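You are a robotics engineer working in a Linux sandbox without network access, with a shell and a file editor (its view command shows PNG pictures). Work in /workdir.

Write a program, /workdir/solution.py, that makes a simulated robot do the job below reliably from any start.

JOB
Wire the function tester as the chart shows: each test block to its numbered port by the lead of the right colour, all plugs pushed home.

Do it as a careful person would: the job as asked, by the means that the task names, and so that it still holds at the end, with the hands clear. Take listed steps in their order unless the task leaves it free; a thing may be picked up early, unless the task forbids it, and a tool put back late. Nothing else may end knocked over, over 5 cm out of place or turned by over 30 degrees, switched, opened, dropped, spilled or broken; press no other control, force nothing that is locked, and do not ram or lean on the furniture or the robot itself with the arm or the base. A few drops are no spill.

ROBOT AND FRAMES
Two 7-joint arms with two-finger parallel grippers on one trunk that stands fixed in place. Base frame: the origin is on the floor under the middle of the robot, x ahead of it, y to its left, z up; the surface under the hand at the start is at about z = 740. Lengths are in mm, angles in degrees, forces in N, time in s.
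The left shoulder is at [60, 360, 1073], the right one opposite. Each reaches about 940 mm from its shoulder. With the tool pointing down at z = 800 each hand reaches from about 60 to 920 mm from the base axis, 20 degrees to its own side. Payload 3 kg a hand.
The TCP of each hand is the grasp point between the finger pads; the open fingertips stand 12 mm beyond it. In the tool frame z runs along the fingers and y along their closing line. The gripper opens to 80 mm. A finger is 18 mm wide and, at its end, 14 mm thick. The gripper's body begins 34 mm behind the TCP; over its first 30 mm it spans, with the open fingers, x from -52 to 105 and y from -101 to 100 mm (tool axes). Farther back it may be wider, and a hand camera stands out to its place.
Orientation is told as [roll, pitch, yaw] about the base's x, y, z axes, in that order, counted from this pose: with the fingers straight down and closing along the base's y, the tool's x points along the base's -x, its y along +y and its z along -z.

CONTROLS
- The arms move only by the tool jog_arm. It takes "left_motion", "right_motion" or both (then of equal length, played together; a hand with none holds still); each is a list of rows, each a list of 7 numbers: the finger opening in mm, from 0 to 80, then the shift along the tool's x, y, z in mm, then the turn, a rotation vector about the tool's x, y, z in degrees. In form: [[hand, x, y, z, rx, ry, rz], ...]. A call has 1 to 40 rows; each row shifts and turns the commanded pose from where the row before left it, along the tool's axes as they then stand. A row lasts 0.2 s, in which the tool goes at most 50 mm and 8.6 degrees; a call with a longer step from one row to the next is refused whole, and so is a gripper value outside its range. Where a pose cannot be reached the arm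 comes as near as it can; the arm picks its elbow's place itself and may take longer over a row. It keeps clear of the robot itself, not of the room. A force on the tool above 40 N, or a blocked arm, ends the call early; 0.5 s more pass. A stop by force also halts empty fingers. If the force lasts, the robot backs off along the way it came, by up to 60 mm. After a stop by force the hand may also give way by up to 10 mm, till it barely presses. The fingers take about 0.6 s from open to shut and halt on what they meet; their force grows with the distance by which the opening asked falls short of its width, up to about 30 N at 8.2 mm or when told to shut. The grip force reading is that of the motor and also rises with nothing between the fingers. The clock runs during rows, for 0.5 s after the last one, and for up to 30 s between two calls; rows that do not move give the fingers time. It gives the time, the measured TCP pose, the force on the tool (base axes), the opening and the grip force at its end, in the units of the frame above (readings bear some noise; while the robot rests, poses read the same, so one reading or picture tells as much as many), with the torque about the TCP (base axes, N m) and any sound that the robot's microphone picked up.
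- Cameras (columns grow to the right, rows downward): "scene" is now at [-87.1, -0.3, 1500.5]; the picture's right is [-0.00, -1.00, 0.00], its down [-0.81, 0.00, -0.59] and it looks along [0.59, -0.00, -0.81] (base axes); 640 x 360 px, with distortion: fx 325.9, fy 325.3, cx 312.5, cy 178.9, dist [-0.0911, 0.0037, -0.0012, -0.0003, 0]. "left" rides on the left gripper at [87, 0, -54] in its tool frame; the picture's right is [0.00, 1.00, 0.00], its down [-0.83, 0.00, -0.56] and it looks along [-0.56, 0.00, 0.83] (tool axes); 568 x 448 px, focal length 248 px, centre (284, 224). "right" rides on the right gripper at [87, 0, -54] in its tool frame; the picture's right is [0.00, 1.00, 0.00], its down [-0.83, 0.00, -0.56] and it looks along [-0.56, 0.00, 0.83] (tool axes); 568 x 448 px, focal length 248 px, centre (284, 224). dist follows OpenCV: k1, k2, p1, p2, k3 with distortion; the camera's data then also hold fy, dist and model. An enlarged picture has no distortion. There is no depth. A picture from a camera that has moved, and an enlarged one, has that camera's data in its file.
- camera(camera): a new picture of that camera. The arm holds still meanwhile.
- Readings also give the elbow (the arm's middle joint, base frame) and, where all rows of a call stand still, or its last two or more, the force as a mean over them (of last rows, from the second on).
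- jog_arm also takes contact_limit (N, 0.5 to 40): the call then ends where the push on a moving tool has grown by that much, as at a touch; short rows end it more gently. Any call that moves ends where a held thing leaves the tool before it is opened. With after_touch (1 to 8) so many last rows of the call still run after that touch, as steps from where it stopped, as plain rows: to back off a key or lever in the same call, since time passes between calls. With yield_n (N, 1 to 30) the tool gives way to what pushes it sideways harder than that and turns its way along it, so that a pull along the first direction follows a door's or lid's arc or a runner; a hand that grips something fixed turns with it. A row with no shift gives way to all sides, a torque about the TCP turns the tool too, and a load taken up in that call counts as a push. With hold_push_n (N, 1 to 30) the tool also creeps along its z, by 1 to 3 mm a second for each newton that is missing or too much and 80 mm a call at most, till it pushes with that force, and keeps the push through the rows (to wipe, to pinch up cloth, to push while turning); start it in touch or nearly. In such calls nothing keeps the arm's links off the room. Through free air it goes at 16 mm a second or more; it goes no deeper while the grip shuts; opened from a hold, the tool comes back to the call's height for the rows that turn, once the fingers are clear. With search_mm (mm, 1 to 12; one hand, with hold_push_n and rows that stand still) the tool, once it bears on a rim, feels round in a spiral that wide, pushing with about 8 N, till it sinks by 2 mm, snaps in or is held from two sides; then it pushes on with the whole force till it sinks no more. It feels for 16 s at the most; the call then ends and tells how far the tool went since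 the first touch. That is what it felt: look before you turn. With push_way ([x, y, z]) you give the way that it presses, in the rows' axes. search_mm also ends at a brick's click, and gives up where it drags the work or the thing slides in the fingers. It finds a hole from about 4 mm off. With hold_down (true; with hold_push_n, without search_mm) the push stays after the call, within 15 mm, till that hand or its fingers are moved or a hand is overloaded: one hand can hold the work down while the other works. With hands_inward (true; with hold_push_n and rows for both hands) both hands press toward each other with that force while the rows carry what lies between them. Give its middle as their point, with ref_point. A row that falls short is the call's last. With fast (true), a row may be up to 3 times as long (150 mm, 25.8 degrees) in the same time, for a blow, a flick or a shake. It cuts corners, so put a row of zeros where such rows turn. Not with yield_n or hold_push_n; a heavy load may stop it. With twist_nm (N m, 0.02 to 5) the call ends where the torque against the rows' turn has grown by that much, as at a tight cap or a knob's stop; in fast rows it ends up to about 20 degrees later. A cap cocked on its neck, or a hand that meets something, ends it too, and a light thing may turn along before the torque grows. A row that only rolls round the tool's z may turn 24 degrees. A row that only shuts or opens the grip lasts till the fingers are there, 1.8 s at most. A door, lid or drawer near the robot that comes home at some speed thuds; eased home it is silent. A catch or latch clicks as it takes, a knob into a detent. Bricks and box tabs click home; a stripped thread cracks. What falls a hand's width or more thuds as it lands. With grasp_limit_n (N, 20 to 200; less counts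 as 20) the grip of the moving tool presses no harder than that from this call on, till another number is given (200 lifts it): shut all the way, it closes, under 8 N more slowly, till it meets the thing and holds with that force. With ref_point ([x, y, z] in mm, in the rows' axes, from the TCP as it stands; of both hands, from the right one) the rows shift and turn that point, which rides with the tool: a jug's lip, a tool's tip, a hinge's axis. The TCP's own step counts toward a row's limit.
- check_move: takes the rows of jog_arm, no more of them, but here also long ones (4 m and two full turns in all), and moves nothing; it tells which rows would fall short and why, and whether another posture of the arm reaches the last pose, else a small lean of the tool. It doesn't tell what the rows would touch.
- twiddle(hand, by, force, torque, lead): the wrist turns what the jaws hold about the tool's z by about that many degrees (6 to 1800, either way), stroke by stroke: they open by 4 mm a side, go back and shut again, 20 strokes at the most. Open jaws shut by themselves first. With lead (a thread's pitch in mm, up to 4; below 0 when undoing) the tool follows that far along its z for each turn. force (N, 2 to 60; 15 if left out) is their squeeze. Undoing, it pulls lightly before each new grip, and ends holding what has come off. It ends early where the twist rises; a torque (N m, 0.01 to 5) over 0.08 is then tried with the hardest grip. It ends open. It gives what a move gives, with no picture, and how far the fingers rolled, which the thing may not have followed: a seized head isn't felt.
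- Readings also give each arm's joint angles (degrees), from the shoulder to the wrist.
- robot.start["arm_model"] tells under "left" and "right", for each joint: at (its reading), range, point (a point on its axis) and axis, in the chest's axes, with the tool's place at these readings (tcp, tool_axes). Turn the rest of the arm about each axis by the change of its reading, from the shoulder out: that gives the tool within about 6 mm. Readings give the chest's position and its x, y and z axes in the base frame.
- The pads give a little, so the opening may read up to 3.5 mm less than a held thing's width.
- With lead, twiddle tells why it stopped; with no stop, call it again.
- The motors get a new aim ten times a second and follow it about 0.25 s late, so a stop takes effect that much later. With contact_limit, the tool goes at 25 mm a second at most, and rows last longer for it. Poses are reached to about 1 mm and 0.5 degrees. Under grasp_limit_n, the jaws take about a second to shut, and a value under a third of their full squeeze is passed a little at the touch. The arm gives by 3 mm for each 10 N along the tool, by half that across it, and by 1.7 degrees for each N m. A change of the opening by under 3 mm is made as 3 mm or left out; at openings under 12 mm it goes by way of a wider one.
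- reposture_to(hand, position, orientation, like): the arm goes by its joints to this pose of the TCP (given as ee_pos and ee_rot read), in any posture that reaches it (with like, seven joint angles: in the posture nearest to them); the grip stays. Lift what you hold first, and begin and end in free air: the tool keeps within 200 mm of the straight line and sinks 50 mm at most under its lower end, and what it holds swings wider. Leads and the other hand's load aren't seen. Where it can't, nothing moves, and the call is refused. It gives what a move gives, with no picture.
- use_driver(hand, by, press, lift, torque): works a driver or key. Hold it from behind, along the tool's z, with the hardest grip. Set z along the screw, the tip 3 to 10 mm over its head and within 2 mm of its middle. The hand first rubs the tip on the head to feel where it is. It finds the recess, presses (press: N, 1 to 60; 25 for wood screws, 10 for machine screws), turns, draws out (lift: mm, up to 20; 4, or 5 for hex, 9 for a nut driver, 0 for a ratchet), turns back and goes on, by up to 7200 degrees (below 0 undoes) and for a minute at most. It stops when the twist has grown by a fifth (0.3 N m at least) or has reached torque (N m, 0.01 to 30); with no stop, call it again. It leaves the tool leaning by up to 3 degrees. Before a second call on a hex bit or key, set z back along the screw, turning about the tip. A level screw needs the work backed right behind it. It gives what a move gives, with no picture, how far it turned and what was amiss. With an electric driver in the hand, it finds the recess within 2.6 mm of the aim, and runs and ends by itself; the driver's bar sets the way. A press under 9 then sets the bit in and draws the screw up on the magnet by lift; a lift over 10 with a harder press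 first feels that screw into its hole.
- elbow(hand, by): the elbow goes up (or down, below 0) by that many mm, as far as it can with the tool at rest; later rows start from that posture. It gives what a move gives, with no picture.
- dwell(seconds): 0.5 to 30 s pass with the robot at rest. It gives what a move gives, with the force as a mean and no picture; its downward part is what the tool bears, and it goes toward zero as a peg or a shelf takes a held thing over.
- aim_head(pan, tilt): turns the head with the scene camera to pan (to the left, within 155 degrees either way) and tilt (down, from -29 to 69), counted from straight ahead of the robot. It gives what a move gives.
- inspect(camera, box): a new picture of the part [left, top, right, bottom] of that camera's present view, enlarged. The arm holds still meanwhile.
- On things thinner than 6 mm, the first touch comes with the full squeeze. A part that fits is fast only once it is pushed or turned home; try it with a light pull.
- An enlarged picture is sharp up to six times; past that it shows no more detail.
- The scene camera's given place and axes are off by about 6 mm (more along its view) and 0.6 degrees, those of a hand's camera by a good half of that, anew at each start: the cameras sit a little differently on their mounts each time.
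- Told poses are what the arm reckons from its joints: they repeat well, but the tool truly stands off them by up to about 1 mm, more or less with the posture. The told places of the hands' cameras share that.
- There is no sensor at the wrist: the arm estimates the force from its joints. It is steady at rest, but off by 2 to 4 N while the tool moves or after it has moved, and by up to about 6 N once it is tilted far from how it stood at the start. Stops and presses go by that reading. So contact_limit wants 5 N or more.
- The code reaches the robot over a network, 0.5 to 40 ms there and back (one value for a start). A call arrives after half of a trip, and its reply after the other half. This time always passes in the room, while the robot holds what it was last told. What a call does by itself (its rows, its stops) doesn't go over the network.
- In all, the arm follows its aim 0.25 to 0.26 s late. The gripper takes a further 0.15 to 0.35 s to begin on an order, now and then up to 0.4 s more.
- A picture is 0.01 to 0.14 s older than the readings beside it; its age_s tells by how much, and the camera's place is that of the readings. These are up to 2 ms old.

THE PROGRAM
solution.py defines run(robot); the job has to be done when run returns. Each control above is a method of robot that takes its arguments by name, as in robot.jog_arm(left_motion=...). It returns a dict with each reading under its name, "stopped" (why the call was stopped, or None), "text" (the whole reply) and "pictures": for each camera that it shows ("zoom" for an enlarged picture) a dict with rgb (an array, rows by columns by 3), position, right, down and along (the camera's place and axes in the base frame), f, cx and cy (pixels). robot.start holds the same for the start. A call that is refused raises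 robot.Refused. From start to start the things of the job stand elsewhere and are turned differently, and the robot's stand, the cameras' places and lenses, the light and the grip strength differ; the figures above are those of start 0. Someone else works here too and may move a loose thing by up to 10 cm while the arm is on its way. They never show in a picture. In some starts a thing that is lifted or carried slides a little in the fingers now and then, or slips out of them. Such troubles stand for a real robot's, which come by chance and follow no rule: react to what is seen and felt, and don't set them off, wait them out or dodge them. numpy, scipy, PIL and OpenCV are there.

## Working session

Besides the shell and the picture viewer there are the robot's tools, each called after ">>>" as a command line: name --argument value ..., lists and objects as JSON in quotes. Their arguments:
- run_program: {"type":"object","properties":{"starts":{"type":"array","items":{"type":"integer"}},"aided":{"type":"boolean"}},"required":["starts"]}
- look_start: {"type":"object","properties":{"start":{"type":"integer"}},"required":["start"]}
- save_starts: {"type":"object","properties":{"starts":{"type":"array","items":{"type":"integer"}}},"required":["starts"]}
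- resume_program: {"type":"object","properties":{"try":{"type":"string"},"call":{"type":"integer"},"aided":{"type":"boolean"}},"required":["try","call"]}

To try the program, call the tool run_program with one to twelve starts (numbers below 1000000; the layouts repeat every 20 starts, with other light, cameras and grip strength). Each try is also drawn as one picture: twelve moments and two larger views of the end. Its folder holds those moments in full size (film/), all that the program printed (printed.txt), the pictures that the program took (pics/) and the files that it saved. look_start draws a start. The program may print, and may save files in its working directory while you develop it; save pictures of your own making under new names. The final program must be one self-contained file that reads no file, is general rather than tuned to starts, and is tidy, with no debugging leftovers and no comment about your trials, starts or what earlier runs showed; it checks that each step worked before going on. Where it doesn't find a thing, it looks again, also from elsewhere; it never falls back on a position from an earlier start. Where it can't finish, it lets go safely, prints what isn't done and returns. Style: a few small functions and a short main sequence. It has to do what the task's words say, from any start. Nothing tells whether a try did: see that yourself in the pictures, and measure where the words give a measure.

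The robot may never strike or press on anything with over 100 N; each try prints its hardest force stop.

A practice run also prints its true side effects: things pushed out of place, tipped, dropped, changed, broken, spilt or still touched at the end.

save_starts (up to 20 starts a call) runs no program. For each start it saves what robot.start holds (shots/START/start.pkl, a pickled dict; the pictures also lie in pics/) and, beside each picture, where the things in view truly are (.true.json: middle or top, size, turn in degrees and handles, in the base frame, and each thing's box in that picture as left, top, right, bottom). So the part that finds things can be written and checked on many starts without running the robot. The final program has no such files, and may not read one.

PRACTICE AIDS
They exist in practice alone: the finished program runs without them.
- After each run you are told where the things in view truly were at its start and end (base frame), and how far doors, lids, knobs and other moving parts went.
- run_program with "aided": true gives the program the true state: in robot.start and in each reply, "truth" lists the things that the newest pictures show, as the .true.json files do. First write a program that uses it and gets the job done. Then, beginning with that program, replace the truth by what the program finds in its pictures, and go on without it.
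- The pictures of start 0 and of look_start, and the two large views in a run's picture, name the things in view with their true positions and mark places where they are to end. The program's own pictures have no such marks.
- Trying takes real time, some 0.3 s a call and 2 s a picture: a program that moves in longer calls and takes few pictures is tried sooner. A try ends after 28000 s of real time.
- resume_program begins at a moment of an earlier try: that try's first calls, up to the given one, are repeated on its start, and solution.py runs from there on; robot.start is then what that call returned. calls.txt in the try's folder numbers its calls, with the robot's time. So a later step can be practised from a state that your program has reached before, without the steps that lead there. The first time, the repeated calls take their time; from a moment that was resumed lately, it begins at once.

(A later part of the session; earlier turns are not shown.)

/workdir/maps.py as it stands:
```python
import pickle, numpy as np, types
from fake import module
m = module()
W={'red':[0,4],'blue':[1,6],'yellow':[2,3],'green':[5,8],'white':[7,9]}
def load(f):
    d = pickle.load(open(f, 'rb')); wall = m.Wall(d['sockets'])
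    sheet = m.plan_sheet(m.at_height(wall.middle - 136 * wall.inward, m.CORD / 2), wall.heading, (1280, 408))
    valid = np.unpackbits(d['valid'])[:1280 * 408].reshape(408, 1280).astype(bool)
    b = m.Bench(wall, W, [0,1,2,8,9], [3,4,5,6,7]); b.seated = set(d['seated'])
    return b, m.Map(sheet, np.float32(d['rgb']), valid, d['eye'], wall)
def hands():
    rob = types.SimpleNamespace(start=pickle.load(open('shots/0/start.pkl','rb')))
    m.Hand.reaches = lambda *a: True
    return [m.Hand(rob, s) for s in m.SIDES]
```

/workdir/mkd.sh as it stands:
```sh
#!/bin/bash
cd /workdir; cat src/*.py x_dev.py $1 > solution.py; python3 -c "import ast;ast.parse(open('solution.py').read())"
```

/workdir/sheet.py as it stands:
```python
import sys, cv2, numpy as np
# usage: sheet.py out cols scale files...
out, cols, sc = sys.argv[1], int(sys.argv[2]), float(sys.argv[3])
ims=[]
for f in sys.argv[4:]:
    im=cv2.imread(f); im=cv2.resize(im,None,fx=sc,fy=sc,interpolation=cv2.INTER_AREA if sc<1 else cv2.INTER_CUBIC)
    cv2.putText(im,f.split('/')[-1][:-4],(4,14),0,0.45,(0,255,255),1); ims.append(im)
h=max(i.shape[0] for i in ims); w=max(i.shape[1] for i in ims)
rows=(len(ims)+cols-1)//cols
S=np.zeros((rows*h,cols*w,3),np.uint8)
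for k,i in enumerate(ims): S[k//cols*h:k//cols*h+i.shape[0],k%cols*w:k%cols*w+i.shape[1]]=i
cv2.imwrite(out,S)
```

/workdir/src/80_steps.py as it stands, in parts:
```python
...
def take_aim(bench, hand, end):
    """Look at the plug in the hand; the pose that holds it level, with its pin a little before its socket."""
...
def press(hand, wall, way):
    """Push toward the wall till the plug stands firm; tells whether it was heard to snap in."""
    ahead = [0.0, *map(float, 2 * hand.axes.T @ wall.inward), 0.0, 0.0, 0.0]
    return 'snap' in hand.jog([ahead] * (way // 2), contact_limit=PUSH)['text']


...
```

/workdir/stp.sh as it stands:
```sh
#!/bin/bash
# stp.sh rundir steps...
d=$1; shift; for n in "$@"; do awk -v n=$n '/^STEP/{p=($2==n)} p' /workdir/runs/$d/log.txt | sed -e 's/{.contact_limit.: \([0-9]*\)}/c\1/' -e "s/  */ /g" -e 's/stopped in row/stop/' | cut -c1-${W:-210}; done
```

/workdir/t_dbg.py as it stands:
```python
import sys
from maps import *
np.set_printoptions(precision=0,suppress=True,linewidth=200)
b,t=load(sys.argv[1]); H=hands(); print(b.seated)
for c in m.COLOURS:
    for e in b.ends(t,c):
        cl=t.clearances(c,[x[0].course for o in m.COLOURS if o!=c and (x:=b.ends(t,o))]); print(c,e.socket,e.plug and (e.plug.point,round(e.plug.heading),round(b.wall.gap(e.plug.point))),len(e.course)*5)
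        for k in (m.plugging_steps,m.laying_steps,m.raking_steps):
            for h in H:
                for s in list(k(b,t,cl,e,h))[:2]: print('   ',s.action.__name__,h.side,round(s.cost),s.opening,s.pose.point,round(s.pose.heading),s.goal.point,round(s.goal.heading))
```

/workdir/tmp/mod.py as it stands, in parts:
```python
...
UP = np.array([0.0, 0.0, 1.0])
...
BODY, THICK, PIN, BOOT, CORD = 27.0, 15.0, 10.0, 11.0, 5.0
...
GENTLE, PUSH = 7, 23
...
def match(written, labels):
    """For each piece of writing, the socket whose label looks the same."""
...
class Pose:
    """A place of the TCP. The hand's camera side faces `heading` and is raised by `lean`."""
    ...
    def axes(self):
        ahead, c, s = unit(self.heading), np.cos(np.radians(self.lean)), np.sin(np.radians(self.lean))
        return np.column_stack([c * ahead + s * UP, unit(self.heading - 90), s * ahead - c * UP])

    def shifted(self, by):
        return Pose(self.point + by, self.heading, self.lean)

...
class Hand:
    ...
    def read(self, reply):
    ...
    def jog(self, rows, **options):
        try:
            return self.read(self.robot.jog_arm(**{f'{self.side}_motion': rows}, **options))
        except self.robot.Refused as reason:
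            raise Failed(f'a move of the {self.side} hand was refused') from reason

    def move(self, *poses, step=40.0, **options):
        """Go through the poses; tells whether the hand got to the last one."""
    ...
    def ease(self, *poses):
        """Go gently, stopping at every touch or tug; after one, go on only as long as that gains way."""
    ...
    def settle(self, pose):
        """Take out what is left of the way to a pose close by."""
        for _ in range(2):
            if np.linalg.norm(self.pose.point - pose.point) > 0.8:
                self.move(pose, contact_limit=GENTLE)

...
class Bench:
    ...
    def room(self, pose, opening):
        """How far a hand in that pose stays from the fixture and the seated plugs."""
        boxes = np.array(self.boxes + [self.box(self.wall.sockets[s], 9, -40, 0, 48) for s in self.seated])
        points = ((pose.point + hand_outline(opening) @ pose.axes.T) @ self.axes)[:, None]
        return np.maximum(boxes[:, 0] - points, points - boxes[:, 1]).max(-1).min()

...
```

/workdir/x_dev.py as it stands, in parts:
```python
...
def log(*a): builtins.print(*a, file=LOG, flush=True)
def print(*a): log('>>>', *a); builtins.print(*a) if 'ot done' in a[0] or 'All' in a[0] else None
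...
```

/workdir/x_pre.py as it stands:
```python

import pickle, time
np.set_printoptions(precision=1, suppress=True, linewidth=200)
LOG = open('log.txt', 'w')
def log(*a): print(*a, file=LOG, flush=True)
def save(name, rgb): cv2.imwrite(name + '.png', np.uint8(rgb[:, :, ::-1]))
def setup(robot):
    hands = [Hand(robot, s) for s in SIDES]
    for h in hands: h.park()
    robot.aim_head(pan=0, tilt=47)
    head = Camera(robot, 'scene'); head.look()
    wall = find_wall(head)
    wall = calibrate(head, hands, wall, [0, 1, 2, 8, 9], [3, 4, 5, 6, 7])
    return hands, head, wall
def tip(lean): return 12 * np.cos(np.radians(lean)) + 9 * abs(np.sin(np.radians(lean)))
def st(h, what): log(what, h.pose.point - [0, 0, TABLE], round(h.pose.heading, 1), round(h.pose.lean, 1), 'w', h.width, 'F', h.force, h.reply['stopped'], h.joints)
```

```bash
cd /workdir && cat > st4.py <<'EOF'
import re,sys,glob
for d in sorted(glob.glob(f'/workdir/runs/{sys.argv[1]}*')):
    for s in open(d+'/log.txt').read().split('\nSTEP ')[1:]:
        if 'came to rest' in s:
            L=s.split('\n'); h=L[0].split()
            i=[k for k,l in enumerate(L) if re.match(r'\s+\d+s . 3  \[',l)][0]
            m=re.search(r'\[\s*(\S+)\s+(\S+)\s+(\S+)\s*\] (\S+) (\S+) w (\S+) F (\[.*?\])',L[i-1])
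            print(d[-3:],h[0],h[1],h[2],'open',h[8],'want z',re.search(r'\[\s*\S+\s+\S+\s+(\S+)\s*\]',L[0]).group(1),'got',m.group(3),'w',m.group(6),m.group(7), 'stopped' in L[i-1])
EOF
python3 st4.py 019; python3 t_dbg.py runs/019_start300/m18.pkl | head -30
```

```text
300 19 plug_in red open 18 want z 19.9 got 28.9 w 18.0 [-1.9 -0.2  2.6] True
300 23 lay_out red open 24 want z 13. got 18.3 w 24.4 [-3.1 -0.3  3.6] True
300 25 plug_in red open 28 want z 15.4 got 17.6 w 27.8 [-1.4  1.2  7.4] False
300 26 plug_in red open 28 want z 15.4 got 20.6 w 28.1 [-2.8  0.8  5.9] True
300 30 plug_in white open 18 want z 19.9 got 25.8 w 17.7 [-0.6  1.1 -0.6] True
300 31 plug_in white open 18 want z 19.9 got 26.9 w 18.3 [-1.9 -0.4  0.2] True
300 37 lay_out red open 14 want z 13. got 16.1 w 14.2 [-2.7 -1.1  5.4] True
300 59 lay_out red open 59 want z 13. got 16.2 w 58.6 [-1.5  0.1  3.3] True
300 61 lay_out red open 14 want z 13. got 15.5 w 14.2 [-0.9 -0.7  7. ] True
300 62 lay_out red open 14 want z 13. got 15.8 w 13.6 [-1.7 -0.3  5.3] True
302 7 plug_in white open 18 want z 19.9 got 28.8 w 18.5 [ 0.4 -0.8  3.5] True
303 8 plug_in green open 18 want z 19.9 got 28.5 w 17.8 [ 2.6 -0.7  0.1] True
303 24 lay_out blue open 14 want z 13. got 15.9 w 13.8 [ 0.6 -0.9  6.7] False
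304 12 lay_out red open 14 want z 13. got 16.1 w 14.2 [-0.2 -1.1  0.8] True
305 8 plug_in green open 18 want z 19.9 got 28.5 w 17.6 [-0.5  1.5 -2. ] True
305 11 lay_out green open 14 want z 13. got 15.6 w 13.7 [-0.6 -0.3 -0.4] True
311 12 plug_in white open 18 want z 19.9 got 30.9 w 17.9 [-0.7 -0.1 -1.6] True
311 23 lay_out yellow open 14 want z 13. got 19.3 w 14.4 [-1.   0.2  3.5] True
313 11 plug_in green open 18 want z 19.9 got 29.5 w 17.9 [-0.6 -1.5  1.7] True
315 12 lay_out white open 14 want z 13. got 16.2 w 14.3 [ 1.4 -0.2  1.7] True
315 15 plug_in green open 18 want z 19.9 got 28.7 w 17.5 [-1.  -0.3  0.2] True
315 16 plug_in green open 18 want z 19.9 got 29. w 17.8 [ 0.  -0.1  0.5] True
316 9 plug_in red open 28 want z 15.4 got 26.9 w 18.3 [-0.5  1.   0.5] True
316 10 plug_in red open 28 want z 15.4 got 26.7 w 18.4 [-0.3  0.7  2.8] True
319 6 lay_out yellow open 24 want z 13. got 25.7 w 23.9 [-0.2 -0.6 -0.2] True
319 24 plug_in white open 18 want z 19.9 got 29.1 w 18.1 [-1.3  0.7  0.7] True
319 25 plug_in white open 18 want z 19.9 got 29. w 18.3 [-0.1  0.   1.8] True
319 27 plug_in white open 18 want z 19.9 got 30.3 w 9.0 [0.6 0.8 4.8] True
319 28 plug_in white open 18 want z 19.9 got 25.1 w 15.0 [-0.6 -0.2 -0.1] True
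{1, 2, 3, 5, 6, 8}
red 0 (array([380.,  75., 748.]), 76, 141) 545
    plug_in left 468 18 [380.  72. 760.] 76 [503. 406. 788.] 0
    plug_in right 523 18 [380.  72. 760.] 76 [503. 406. 788.] 0
    lay_out left 162 14 [341. -69. 753.] 63 [301. -65. 756.] 90
    lay_out left 259 24 [346. -60. 753.] 220 [301. -55. 756.] 270
    lay_out right 151 14 [341. -69. 753.] 63 [301. -65. 756.] 90
    lay_out right 151 14 [341. -69. 753.] -117 [301. -65. 756.] -90
red 4 (array([ 369., -347.,  748.]), 25, 153) 545
    plug_in left 188 28 [ 366. -348.  755.] 25 [504.  66. 788.] 0
    plug_in right 214 28 [ 366. -348.  755.] 25 [504.  66. 788.] 0
    lay_out left 105 14 [ 305. -364.  753.] -7 [ 344. -353.  756.] -57
    lay_out left 105 14 [ 305. -364.  753.] 173 [ 344. -353.  756.] 123
    lay_out right 178 14 [ 305. -364.  753.] -7 [ 344. -353.  756.] -57
    lay_out right 235 14 [ 305. -364.  753.] -187 [ 344. -353.  756.] -237
white 7 (array([352.,  37., 748.]), 100, 169) 450
    plug_in left 304 18 [353.  33. 760.] 100 [504. -69. 788.] 0
    lay_out left 89 43 [366. -53. 753.] 155 [301. -61. 756.] 90
    lay_out left 89 43 [366. -53. 753.] -25 [301. -61. 756.] -90
    lay_out right 171 43 [366. -53. 753.] -205 [301. -61. 756.] -270
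    lay_out right 81 43 [366. -53. 753.] -25 [301. -61. 756.] -90
white 9 (array([ 322., -403.,  748.]), -94, 201) 455
    plug_in left 358 28 [ 322. -399.  755.] -94 [ 505. -309.  788.] 0
    plug_in right 374 28 [ 322. -399.  755.] -94 [ 505. -309.  788.] 0
    lay_out left 83 14 [ 328. -335.  753.] -90 [ 342. -382.  756.] -90
    lay_out left 83 14 [ 328. -335.  753.] 90 [ 342. -382.  756.] 90
    lay_out right 136 14 [ 328. -335.  753.] -90 [ 342. -382.  756.] -90
    lay_out right 168 43 [ 329. -305.  753.] 32 [ 366. -312.  756.] 90
```

```bash
cd /workdir && cat mkx.sh; cat x_t3.py | head -50; W=170 ./stp.sh 019_start303 21 | grep -E "FIT|c23"; W=230 ./stp.sh 019_start319 33 | grep -E "FIT|c23" | sed -e 's/\[ *-\?[0-9]* -\?[0-9]* -\?[0-9]* [-0-9 ]*\]//' -e 's/(left hand): changed by as much as was ask.//'
```

```text
#!/bin/bash
cd /workdir; cat src/[1-8]*.py x_pre.py $1 > solution.py; python3 -c "import ast;ast.parse(open('solution.py').read())"
def run(robot):
    hands, head, wall = setup(robot)
    bench = Bench(wall, {'red':[0,4],'blue':[1,6],'yellow':[2,3],'green':[5,8],'white':[7,9]}, [0, 1, 2, 8, 9], [3, 4, 5, 6, 7])
    table = survey(head, hands, wall)
    cl = {c: table.clearances(c) for c in COLOURS}
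    rng = np.random.default_rng(int(wall.middle[0] * 10)); data = []
    for colour in COLOURS:
        steps = [s for e in bench.ends(table, colour) for h in hands for s in plugging_steps(bench, table, cl[colour], e, h)]
        step = next((s for s in sorted(steps, key=lambda s: s.cost) if s.hand.reaches(s.pose.at_height(150), s.pose)), None)
        if step is None: continue
        hand = step.hand
        try:
            view = look_down(step, wall)
            plug = min(view.plugs(colour), key=lambda p: apart(p.point, step.end.plug.point))
            for lean in (15, rng.uniform(-25, -5), rng.uniform(0, 10), rng.uniform(22, 35)):
                pose = over_table(plug.point - rng.uniform(0, 5) * unit(plug.heading), hand.turned(plug.heading), lean, rng.choice([1.5, 1.5, 6]) if lean < 20 else 1.5)
                if bench.room(pose, 28) < 3 or not hand.reaches(pose.at_height(60), pose): continue
                hand.go(pose.at_height(60)); hand.go(pose, contact_limit=8); hand.grip(0)
                up = Pose(at_height(pose.point, 70), pose.heading, 15)
                hand.move(pose.at_height(50), up)
                whole = hand.camera.look()
                z = hand.camera.zoom(hand.pose.point + np.array([[a, b, c] for a in (-20, 42) for b in (-15, 15) for c in (-8, 25)]) @ hand.axes.T)
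                ps = [t for t in robot.dwell(seconds=0.5).get('truth', []) if t['name'] == colour + ' plug']
                data.append(dict(colour=colour, whole=whole.data, zoom=z.data, error=hand.camera.error, point=hand.pose.point, axes=hand.axes, heading=hand.pose.heading, lean=hand.pose.lean, grip_lean=lean, truth=ps, width=hand.width, side=hand.side))
                hand.move(pose.at_height(50), pose, contact_limit=8); hand.grip(28); hand.move(pose.at_height(60))
        except Exception as e: log('fail', colour, repr(e))
        hand.grip(28); hand.park()
    pickle.dump(data, open('data.pkl', 'wb')); log(len(data))
 FIT b 3.2 -8.9 t101.5 roll 0
 942s l 20 c23 [500.6 -24.9 47.5] 0 9 w 14.2 F [2.2 0.1 0.7] [ 9 37 29 119 -52 29 -100] stop 14 (left hand): changed by as much as was ask HELD b 2.4 -0.1 -9.5 t96
 FIT b 3.2 -8.9 t101.1 roll 0
 954s l 20 c23 [500.9 -24.8 47.8] 0 8 w 14.1 F [ 0.4 -0.8 0.1] [ 9 38 30 118 -50 30 -102] stop 13 (left hand): changed by as much as was ask HELD b 3.1 -0.2 -9.8 t95
 FIT b 3.0 -9.2 t101.6 roll 0
 965s l 20 c23 [496.3 -27.8 46.9] 0 9 w 14.1 F [-0.2 -1.4 0.6] [ 10 37 29 119 -52 28 -99] stop 12 (left hand): changed by as much as was ask HELD b 2.7 -0.2 -9.9 t97
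 FIT b 2.5 -8.6 t101.8 roll 0
 977s l 20 c23 [501.2 -24.6 47.6] 0 9 w 14.1 F [ 1.1 -5.3 -4.1] [ 9 37 29 119 -51 29 -101] stop 15 (left hand): changed by as much as was ask HELD b 2.8 -0.4 -9.6 t96
 FIT b 2.6 -9.0 t100.5 roll 0
 990s l 20 c23 [501. -24.3 47.7] 0 8 w 14.1 F [ 0.8 -3. 2.7] [ 9 37 30 119 -50 29 -102] stop 15 (left hand): changed by as much as was ask HELD b 3.0 -0.7 -9.7 t95
 FIT b 2.9 -9.1 t101.3 roll 0
 1002s l 20 c23 [496.2 -28.7 49.8] 0 7 w 14.1 F [-0.4 -1.2 0.7] [ 9 37 30 119 -48 30 -102] stop 12 (left hand): changed by as much as was ask HELD b 2.8 -0.3 -9.8 t95
 FIT w 5.2 -3.8 t75.4 roll 0
 1185s l 20 c23 [547.6 -70. 42.1] 0 30 w 14.3 F [-2.7 -0.7 -1.6]  stop 14 HELD w 5.4 0.0 -4.1 t96
 FIT w 5.2 -3.9 t74.4 roll 0
 1196s l 20 c23 [547.1 -70.3 42.1] 0 30 w 14.3 F [-2. 0.7 -0.1]  stop 14 HELD w 5.9 0.3 -4.1 t96
 FIT w 6.0 -3.1 t73.9 roll 0
 1207s l 20 c23 [543. -73. 39.9] 0 31 w 14.2 F [-2.8 1.9 -0.5]  stop 13 HELD w 6.0 0.0 -3.9 t97
 FIT w 5.8 -3.1 t72.9 roll 0
 1219s l 20 c23 [546.7 -69.5 41.2] 0 32 w 14.2 F [-0.9 -1.4 -2.1]  stop 15 HELD w 6.3 -0.5 -4.2 t98
 FIT w 6.0 -3.0 t73.2 roll 0
 1230s l 20 c23 [546.3 -69.9 40.9] 0 32 w 14.2 F [-2.2 -1.2 2.1]  stop 15 HELD w 5.7 -0.1 -3.9 t98
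 FIT w 6.0 -2.0 t74.3 roll 0
 1241s l 20 c23 [543.2 -72.7 42.6] 0 31 w 14.2 F [-3.4 1.1 0.4]  stop 12 HELD w 5.8 0.7 -4.6 t98
```

```bash
cd /workdir && cp -r src tmp/src_v4 && cat > x_t4.py <<'EOF'

_ph = push_home
class Done(Exception): pass
def push_home(bench, step):
    hand, wall = step.hand, bench.wall; socket = wall.sockets[step.end.socket]
    def rock(pose, by):
        t = Pose(socket, pose.heading, pose.lean + by)
        return t.shifted(t.axes @ pose.axes.T @ (pose.point - socket))
    def hard(n):
        ahead = [0.0, *map(float, 2 * hand.axes.T @ wall.inward), 0.0, 0.0, 0.0]
        return 'snap' in hand.jog([ahead] * 8, contact_limit=n)['text']
    for off in (7, -7, 11):
        for method in ('rock', 'lift', 'hard'):
            r0 = take_aim(bench, hand, step.end)
            ready = rock(r0.shifted(22 * wall.inward), off).shifted(-22 * wall.inward)
            if bench.room(ready.shifted(22 * wall.inward), THICK) < 0.5: continue
            hand.ease(ready); hand.settle(ready)
            log('TRIAL', off, method)
            ok = press(hand, wall, 40); log('  first', ok)
            if not ok:
                at = hand.pose
                if method == 'rock':
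                    for by in (-6 * np.sign(off),):
                        hand.move(rock(at, by), contact_limit=PUSH); ok = 'snap' in hand.reply['text'] or press(hand, wall, 12); log('  rock', by, ok)
                elif method == 'lift':
                    for by in (4, 7):
                        hand.move(at.shifted(by * np.sign(off) * UP), contact_limit=PUSH, step=2); ok = 'snap' in hand.reply['text'] or press(hand, wall, 12); log('  lift', by, ok)
                        if ok: break
                else:
                    ok = hard(33); log('  hard', ok)
            hand.move(hand.pose.shifted(-25 * wall.inward), step=5)
            hand.ease(step.via)
    raise Done
_run = run
def run(robot):
    try: _run(robot)
    except Done: pass
EOF
./mkd.sh x_t4.py
```

```text
(no output)
```

>>> run_program --starts '[1,6]' --aided true

```text
start 1: the program ran to its end; ended at 457 s after 290 calls; force stops 0; side effects: test yellow lead b is still touched; picture: runs/020_start1/film.png
truly, at the start (base frame, mm): red lead middle [433.0, 162.0, 743.0]; red plug middle [463.0, 436.0, 747.0], turned -96.0 degrees; red plug middle [399.0, -112.0, 747.0], turned -104.0 degrees; blue lead middle [289.0, 58.0, 743.0]; blue plug middle [309.0, 333.0, 747.0], turned -93.0 degrees; blue plug middle [274.0, -217.0, 747.0], turned -88.0 degrees; yellow lead middle [474.0, -30.0, 743.0]; yellow plug middle [472.0, 155.0, 747.0], turned -100.0 degrees; yellow plug middle [473.0, -216.0, 747.0], turned -78.0 degrees; green lead middle [315.0, 5.0, 743.0]; green plug middle [324.0, 221.0, 747.0], turned -92.0 degrees; green plug middle [311.0, -211.0, 747.0], turned -96.0 degrees; white lead middle [360.0, 71.0, 743.0]; white plug middle [372.0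, 296.0, 747.0], turned -93.0 degrees; white plug middle [343.0, -155.0, 747.0], turned -87.0 degrees; wiring chart middle [757.0, -58.0, 906.0], turned -93.0 degrees
truly, at the end (base frame, mm): red lead middle [347.0, 229.0, 749.0]; red plug middle [420.0, 409.0, 752.0], turned 168.0 degrees; red plug middle [397.0, -33.0, 748.0], turned -58.0 degrees; blue lead middle [289.0, 58.0, 743.0]; blue plug middle [309.0, 333.0, 747.0], turned -178.0 degrees; blue plug middle [274.0, -217.0, 747.0], turned -88.0 degrees; yellow lead middle [379.0, 28.0, 788.0]; yellow plug middle [338.0, 73.0, 747.0], turned 20.0 degrees; yellow plug middle [432.0, 111.0, 828.0], turned 0.0 degrees; green lead middle [315.0, 5.0, 743.0]; green plug middle [324.0, 221.0, 747.0], turned 162.0 degrees; green plug middle [311.0, -211.0, 747.0], turned 91.0 degrees; white lead middle [363.0, 71.0, 743.0]; white plug middle [372.0, 296.0, 747.0], turned -3.0 degrees; white plug middle [343.0, -153.0, 747.0], turned -101.0 degrees; wiring chart middle [757.0, -58.0, 906.0], turned -93.0 degrees

start 6: the program ran to its end; ended at 334 s after 215 calls; force stops 0; side effects: test yellow lead b is still touched; picture: runs/020_start6/film.png
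truly, at the start (base frame, mm): red lead middle [506.0, 118.0, 744.0]; red plug middle [540.0, 390.0, 747.0], turned -49.0 degrees; red plug middle [416.0, -137.0, 751.0], turned -166.0 degrees; blue lead middle [389.0, 2.0, 743.0]; blue plug middle [403.0, 278.0, 747.0], turned -92.0 degrees; blue plug middle [379.0, -273.0, 747.0], turned -87.0 degrees; yellow lead middle [574.0, -1.0, 743.0]; yellow plug middle [554.0, 184.0, 747.0], turned -95.0 degrees; yellow plug middle [589.0, -186.0, 747.0], turned -73.0 degrees; green lead middle [419.0, -84.0, 743.0]; green plug middle [409.0, 131.0, 747.0], turned -83.0 degrees; green plug middle [434.0, -300.0, 747.0], turned -94.0 degrees; white lead middle [485.0, -2.0, 743.0]; white plug middle [473.0, 223.0, 747.0], turned -88.0 degrees; white plug middle [491.0, -228.0, 747.0], turned -81.0 degrees
truly, at the end (base frame, mm): red lead middle [458.0, 205.0, 743.0]; red plug middle [492.0, 473.0, 748.0], turned -97.0 degrees; red plug middle [442.0, -68.0, 747.0], turned 77.0 degrees; blue lead middle [389.0, 2.0, 743.0]; blue plug middle [403.0, 278.0, 747.0], turned -92.0 degrees; blue plug middle [379.0, -273.0, 747.0], turned -87.0 degrees; yellow lead middle [513.0, 11.0, 777.0]; yellow plug middle [454.0, 5.0, 750.0], turned 1.0 degrees; yellow plug middle [537.0, 109.0, 821.0], turned -1.0 degrees; green lead middle [419.0, -84.0, 743.0]; green plug middle [409.0, 131.0, 747.0], turned -85.0 degrees; green plug middle [434.0, -300.0, 747.0], turned -94.0 degrees; white lead middle [485.0, -2.0, 743.0]; white plug middle [473.0, 223.0, 747.0], turned 72.0 degrees; white plug middle [491.0, -228.0, 747.0], turned 56.0 degrees; wiring chart middle [888.0, 28.0, 906.0], turned -82.0 degrees
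```

```bash
cd /workdir && cat > tr.sh <<'EOF'
#!/bin/bash
for d in "$@"; do echo == $d; grep -E "TRIAL|^  (first|rock|lift|hard)|contact_limit': (23|33)" runs/$d/log.txt | sed -E -e "s/^ +[0-9]+s . +([0-9]+) \{.contact_limit.: ([0-9]+)\} (\[[^]]*\]) \S+ (\S+) w \S+ F (\[[^]]*\]) \[[^]]*\](.*)(HELD.*)/   \1 \3 l\4 \7/" | tr -s ' ' | awk '/TRIAL/{printf "\n"} {printf "%s |", $0}'; echo; done
EOF
chmod +x tr.sh; ./tr.sh 020_start1 020_start6
```

```text
== 020_start1

TRIAL 7 rock | 20 [497.6 406.1 37.6] l44 HELD r 5.4 -1.1 -0.6 t98 | first False | 1 [497.1 406. 40.3] l38 HELD r 5.9 -1.0 -1.3 t92 | 6 [502.7 406. 40.7] l38 HELD r 5.3 -1.0 -1.7 t92 | rock -6 True |
TRIAL 7 lift | 20 [498.5 406. 38.3] l45 HELD r 5.5 -1.0 -0.3 t96 | first False | 3 [498.4 406. 40. ] l45 HELD r 4.6 -1.0 -1.0 t93 | 6 [503.4 405.7 41.7] l45 HELD r 4.6 -0.7 -1.7 t90 | lift 4 True |
TRIAL 7 rock | 20 [494.9 110. 38.5] l36 HELD y 8.1 0.1 -1.5 t98 | first False | 1 [494.2 110.1 41.3] l30 HELD y 7.8 -0.1 -2.3 t92 | 6 [500.2 109.9 41.4] l30 HELD y 7.8 0.2 -2.4 t92 | rock -6 True |
TRIAL 7 lift | 20 [495.3 109.9 38.9] l35 HELD y 7.7 0.1 -1.9 t97 | first False | 3 [495.2 110. 40.6] l35 HELD y 7.8 0.1 -1.6 t94 | 6 [500.3 110. 41.4] l34 HELD y 7.7 0.1 -2.4 t92 | lift 4 True |
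TRIAL 7 hard | 20 [495.3 110. 39.2] l39 HELD y 7.7 1.1 -1.2 t96 | first False | 8 [502.4 109.6 39.7] l39 HELD y 5.6 0.5 -0.7 t94 | hard True |
TRIAL -7 rock | 20 [498.8 110.1 44.2] l29 HELD y 5.2 1.0 -2.2 t84 | first False | 1 [497.1 110.1 41.7] l35 HELD y 5.9 -0.1 -1.7 t90 | 6 [502.7 110. 41.7] l35 HELD y 5.3 0.0 -1.7 t90 | rock 6 True |
TRIAL -7 lift | 20 [498.7 109.7 44.3] l29 HELD y 5.3 0.3 -2.3 t84 | first False | 3 [498.6 109.7 44.1] l29 HELD y 5.4 0.3 -2.1 t85 | 6 [503.6 109.9 42. ] l29 HELD y 4.4 0.1 -2.0 t88 | lift 4 True |
TRIAL -7 hard | 20 [500.1 109.7 44. ] l25 HELD y 4.9 0.3 -2.0 t85 | first False | 8 [505. 109.9 43.4] l24 HELD y 3.0 0.1 -2.4 t87 | hard True |
TRIAL 11 rock | 20 [498.7 110.1 37.3] l39 HELD y 3.3 0.9 -1.3 t101 | first False | 1 [497.2 110.2 40.1] l33 HELD y 3.8 0.8 -2.1 t95 | 6 [504.7 110. 40.4] l33 HELD y 3.3 0.0 -2.4 t95 | rock -6 True |
TRIAL 11 lift | 20 [497.6 110.2 37.1] l40 HELD y 3.4 0.8 -1.1 t101 | first False | 3 [497.5 110.1 38.3] l39 HELD y 3.5 0.9 -2.3 t100 | 6 [501. 109.9 39.3] l39 HELD y 3.0 1.2 -2.3 t98 | lift 4 False | 3 [496.3 110.1 41.7] l40 HELD y 2.7 0.9 -2.7 t94 | 6 [506.3 109.8 42.8] l40 HELD y 1.7 0.2 -2.8 t91 | lift 7 True |
TRIAL 11 hard | 20 [498.3 110. 38.1] l52 HELD y 2.7 0.0 -3.1 t102 | first False | 8 [503.8 110.4 38.6] l51 HELD y -0.8 -0.4 -1.6 t98 | hard False |
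== 020_start6

TRIAL 7 rock | 20 [598.3 110.2 45.4] l21 HELD y 5.7 -0.2 -7.4 t96 | first False | 1 [598.1 109.8 48.2] l16 HELD y 4.9 0.2 -8.2 t91 | 6 [603.8 109.9 48.7] l15 HELD y 4.2 0.1 -8.7 t90 | rock -6 True |
TRIAL 7 lift | 20 [597.6 110.2 45.8] l22 HELD y 5.4 -0.2 -7.8 t96 | first False | 3 [597.3 110.2 45.8] l22 HELD y 5.7 -0.2 -7.8 t96 | 6 [602.7 110.4 46.9] l21 HELD y 5.3 -0.4 -7.9 t94 | lift 4 True |
TRIAL 7 hard | 20 [597.5 110.4 45.5] l23 HELD y 5.5 -0.4 -8.5 t97 | first False | 8 [599.9 110.3 46.1] l22 HELD y 5.1 -0.3 -8.1 t96 | hard False |
TRIAL -7 rock | 20 [599.9 110.1 51.8] l10 HELD y 3.1 -0.1 -8.8 t83 | first False | 1 [598.5 110. 49.1] l15 HELD y 4.5 -0.0 -9.1 t89 | 6 [603.9 110.1 49.1] l15 HELD y 4.1 -0.1 -9.1 t89 | rock 6 True |
TRIAL -7 lift | 20 [599.8 110.2 52. ] l8 HELD y 3.2 -0.2 -9.0 t82 | first False | 3 [599.5 110. 51.6] l9 HELD y 3.5 0.0 -8.6 t83 | 6 [600.6 110.3 51.9] l9 HELD y 3.4 -0.3 -8.9 t83 | lift 4 False | 4 [600.5 110.3 51.8] l9 HELD y 3.5 -0.3 -8.8 t83 | 6 [600.9 110.7 51.6] l9 HELD y 3.1 0.3 -9.6 t83 | lift 7 False |
TRIAL -7 hard | 20 [600.3 110. 51.9] l8 HELD y 3.7 -0.0 -8.9 t82 | first False | 8 [600.8 110.1 51.9] l8 HELD y 3.2 -0.1 -8.9 t82 | hard False |
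TRIAL 11 rock | 20 [595. 110.2 43.5] l26 HELD y 6.0 -0.2 -7.5 t100 | first False | 1 [595.1 109.9 46.6] l20 HELD y 4.9 0.1 -8.6 t94 | 6 [603.1 110.3 46.9] l20 HELD y 4.9 -0.3 -7.9 t94 | rock -6 True |
TRIAL 11 lift | 20 [594.7 110.1 43.4] l26 HELD y 6.3 -0.1 -7.4 t100 | first False | 3 [594.6 109.7 43.7] l26 HELD y 6.4 0.2 -7.7 t100 | 6 [597. 110. 44.2] l25 HELD y 6.0 -0.0 -8.2 t100 | lift 4 False | 4 [593.3 109.9 44.5] l25 HELD y 5.7 0.0 -7.5 t99 | 6 [597.1 110.3 44.3] l25 HELD y 5.9 -0.3 -7.3 t99 | lift 7 False |
TRIAL 11 hard | 20 [594.7 109.9 43.4] l27 HELD y 6.3 0.1 -7.4 t100 | first False | 8 [596.7 110.2 43.6] l27 HELD y 6.3 -0.2 -7.6 t100 | hard False |
```

```bash
cd /workdir && python3 - <<'EOF'
import re,glob,numpy as np
T=[]
for d in sorted(glob.glob('runs/01[89]_*')):
    for s in open(d+'/log.txt').read().split('\nSTEP ')[1:]:
        m=re.search(r'HELD \S+ \S+ \S+ (\S+) t(\d+)\s*\n  FIT \S+ \S+ \S+ t(\S+)',s)
        if m: T.append((int(m.group(2)),float(m.group(3)),'19.9]' in s.split('\n')[0]))
T=np.array(T); print(len(T))
for k in (0,1):
    t=T[T[:,2]==k]; print(k,len(t),np.histogram(t[:,1],[0,60,70,80,85,88,92,95,99,103,110,180])[0])
e=T[:,1]-T[:,0]; print(np.percentile(e,[1,5,25,50,75,95,99])); print(T[abs(e)>4])
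EOF
```

```text
211
0 132 [ 2  1  2  5 21 96  2  1  0  2  0]
1 79 [ 0  0  5  5 24 37  5  2  1  0  0]
[-10.82  -3.35  -1.9   -1.1   -0.35   0.45   0.9 ]
[[94.  80.3  1. ]
 [90.   4.   0. ]
 [99.  94.8  0. ]
 [91.  86.   0. ]
 [87.  75.6  0. ]
 [81.  75.4  0. ]]
```

```bash
cd /workdir && python3 sheet.py tmp/a.png 3 0.5 runs/019_start312/m{09,10,11,13,17,22}.jpg runs/019_start304/m{12,13,16,25,26,28}.jpg; python3 sheet.py tmp/b.png 3 1 runs/019_start312/h{10,11,12,13,14,15}.jpg; grep -E "^STEP (1[0-9]|2[0-3]) " runs/019_start312/log.txt
```

```text
STEP 10 lay_out yellow 2 left cost 248 open 14 [431.6 136.3  13. ] 168 0 -> [446.6  74.   16. ] 118 gap 141 0.8s
STEP 11 lay_out yellow 2 left cost 276 open 14 [470.2 129.3  13. ] 165 0 -> [505.7  45.9  16. ] 115 gap 103 1.2s
STEP 12 lay_out yellow 2 left cost 313 open 14 [508.8 122.3  14.3] 176 -9 -> [526.7  38.1  16. ] 126 gap 64 0.9s
STEP 13 lay_out yellow 2 left cost 848 open 14 [430.1 136.3  13. ] 168 0 -> [448.4  74.3  16. ] 118 gap 143 0.8s
STEP 14 lay_out yellow 2 left cost 876 open 14 [469.8 129.3  13. ] 164 0 -> [496.6  34.9  16. ] 114 gap 103 1.0s
STEP 15 lay_out yellow 2 left cost 913 open 14 [508.8 122.3  14.3] 175 -9 -> [526.6  38.1  16. ] 125 gap 64 0.9s
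STEP 16 plug_in white 7 left cost 835 open 18 [398.9 179.1  19.9] 101 15.0 -> [555.7 -69.9  48. ] 0 gap 174 1.1s
STEP 17 rake yellow 2 left cost 256 open 0 [540.8  57.5  15.8] 180 -28 -> [487.8  57.5  15.8] 180 gap 32 1.4s
STEP 18 rake yellow 2 left cost 189 open 0 [526.8  63.3  14.4] 180 -10 -> [487.8  63.4  14.4] 180 gap 46 1.7s
STEP 19 rake yellow 2 left cost 199 open 0 [530.8  64.5  15.4] 180 -20 -> [487.8  64.5  15.4] 180 gap 42 1.5s
STEP 20 rake yellow 2 left cost 189 open 0 [526.8  65.7  14.4] 180 -10 -> [487.8  65.8  14.4] 180 gap 46 1.7s
STEP 21 rake yellow 2 left cost 189 open 0 [526.8  66.1  14.4] 180 -10 -> [487.8  66.1  14.4] 180 gap 46 1.7s
STEP 22 rake yellow 2 left cost 202 open 0 [534.8  64.2  15.4] 180 -20 -> [487.8  64.2  15.4] 180 gap 38 1.4s
STEP 23 lay_out yellow 2 left cost 81 open 33 [476.8  53.5  14.3] 125 -9 -> [344.8  50.9  16. ] 90 gap 96 0.9s
```

View /workdir/tmp/a.png

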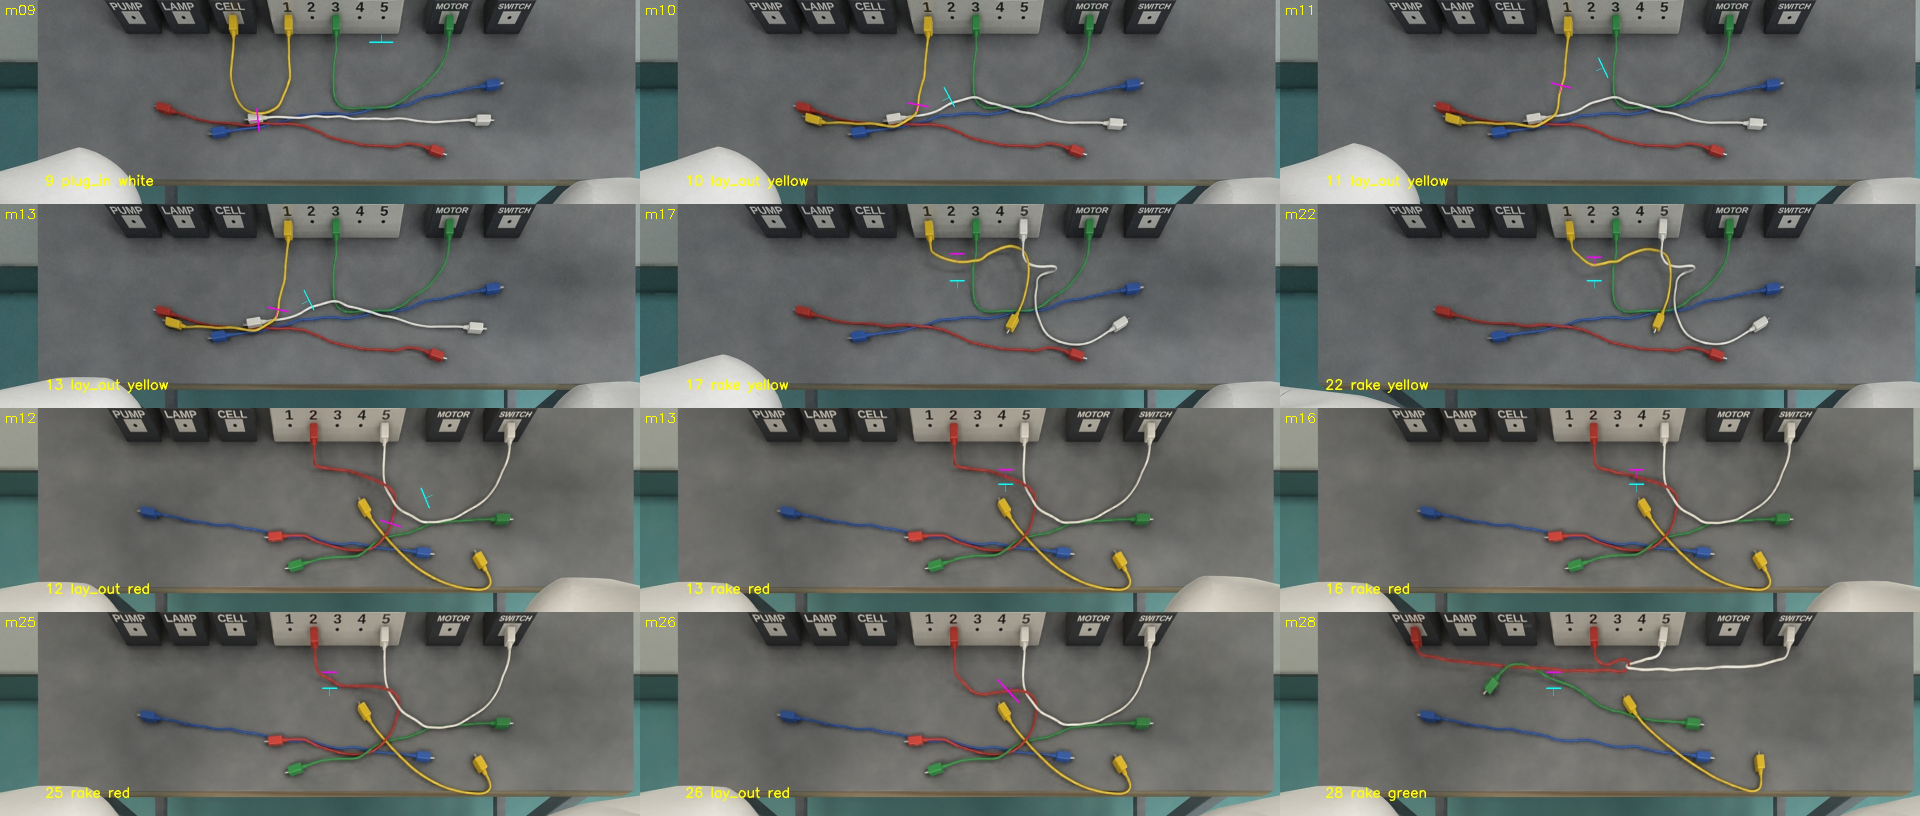

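```bash
cd /workdir && python3 sheet.py tmp/a.png 3 0.5 runs/019_start300/m{34,35,37,39,41,44,50,57,58}.jpg; python3 sheet.py tmp/b.png 3 1 runs/019_start312/h09.jpg runs/019_start311/h11.jpg runs/019_start300/h18.jpg
```

```text
(no output)
```

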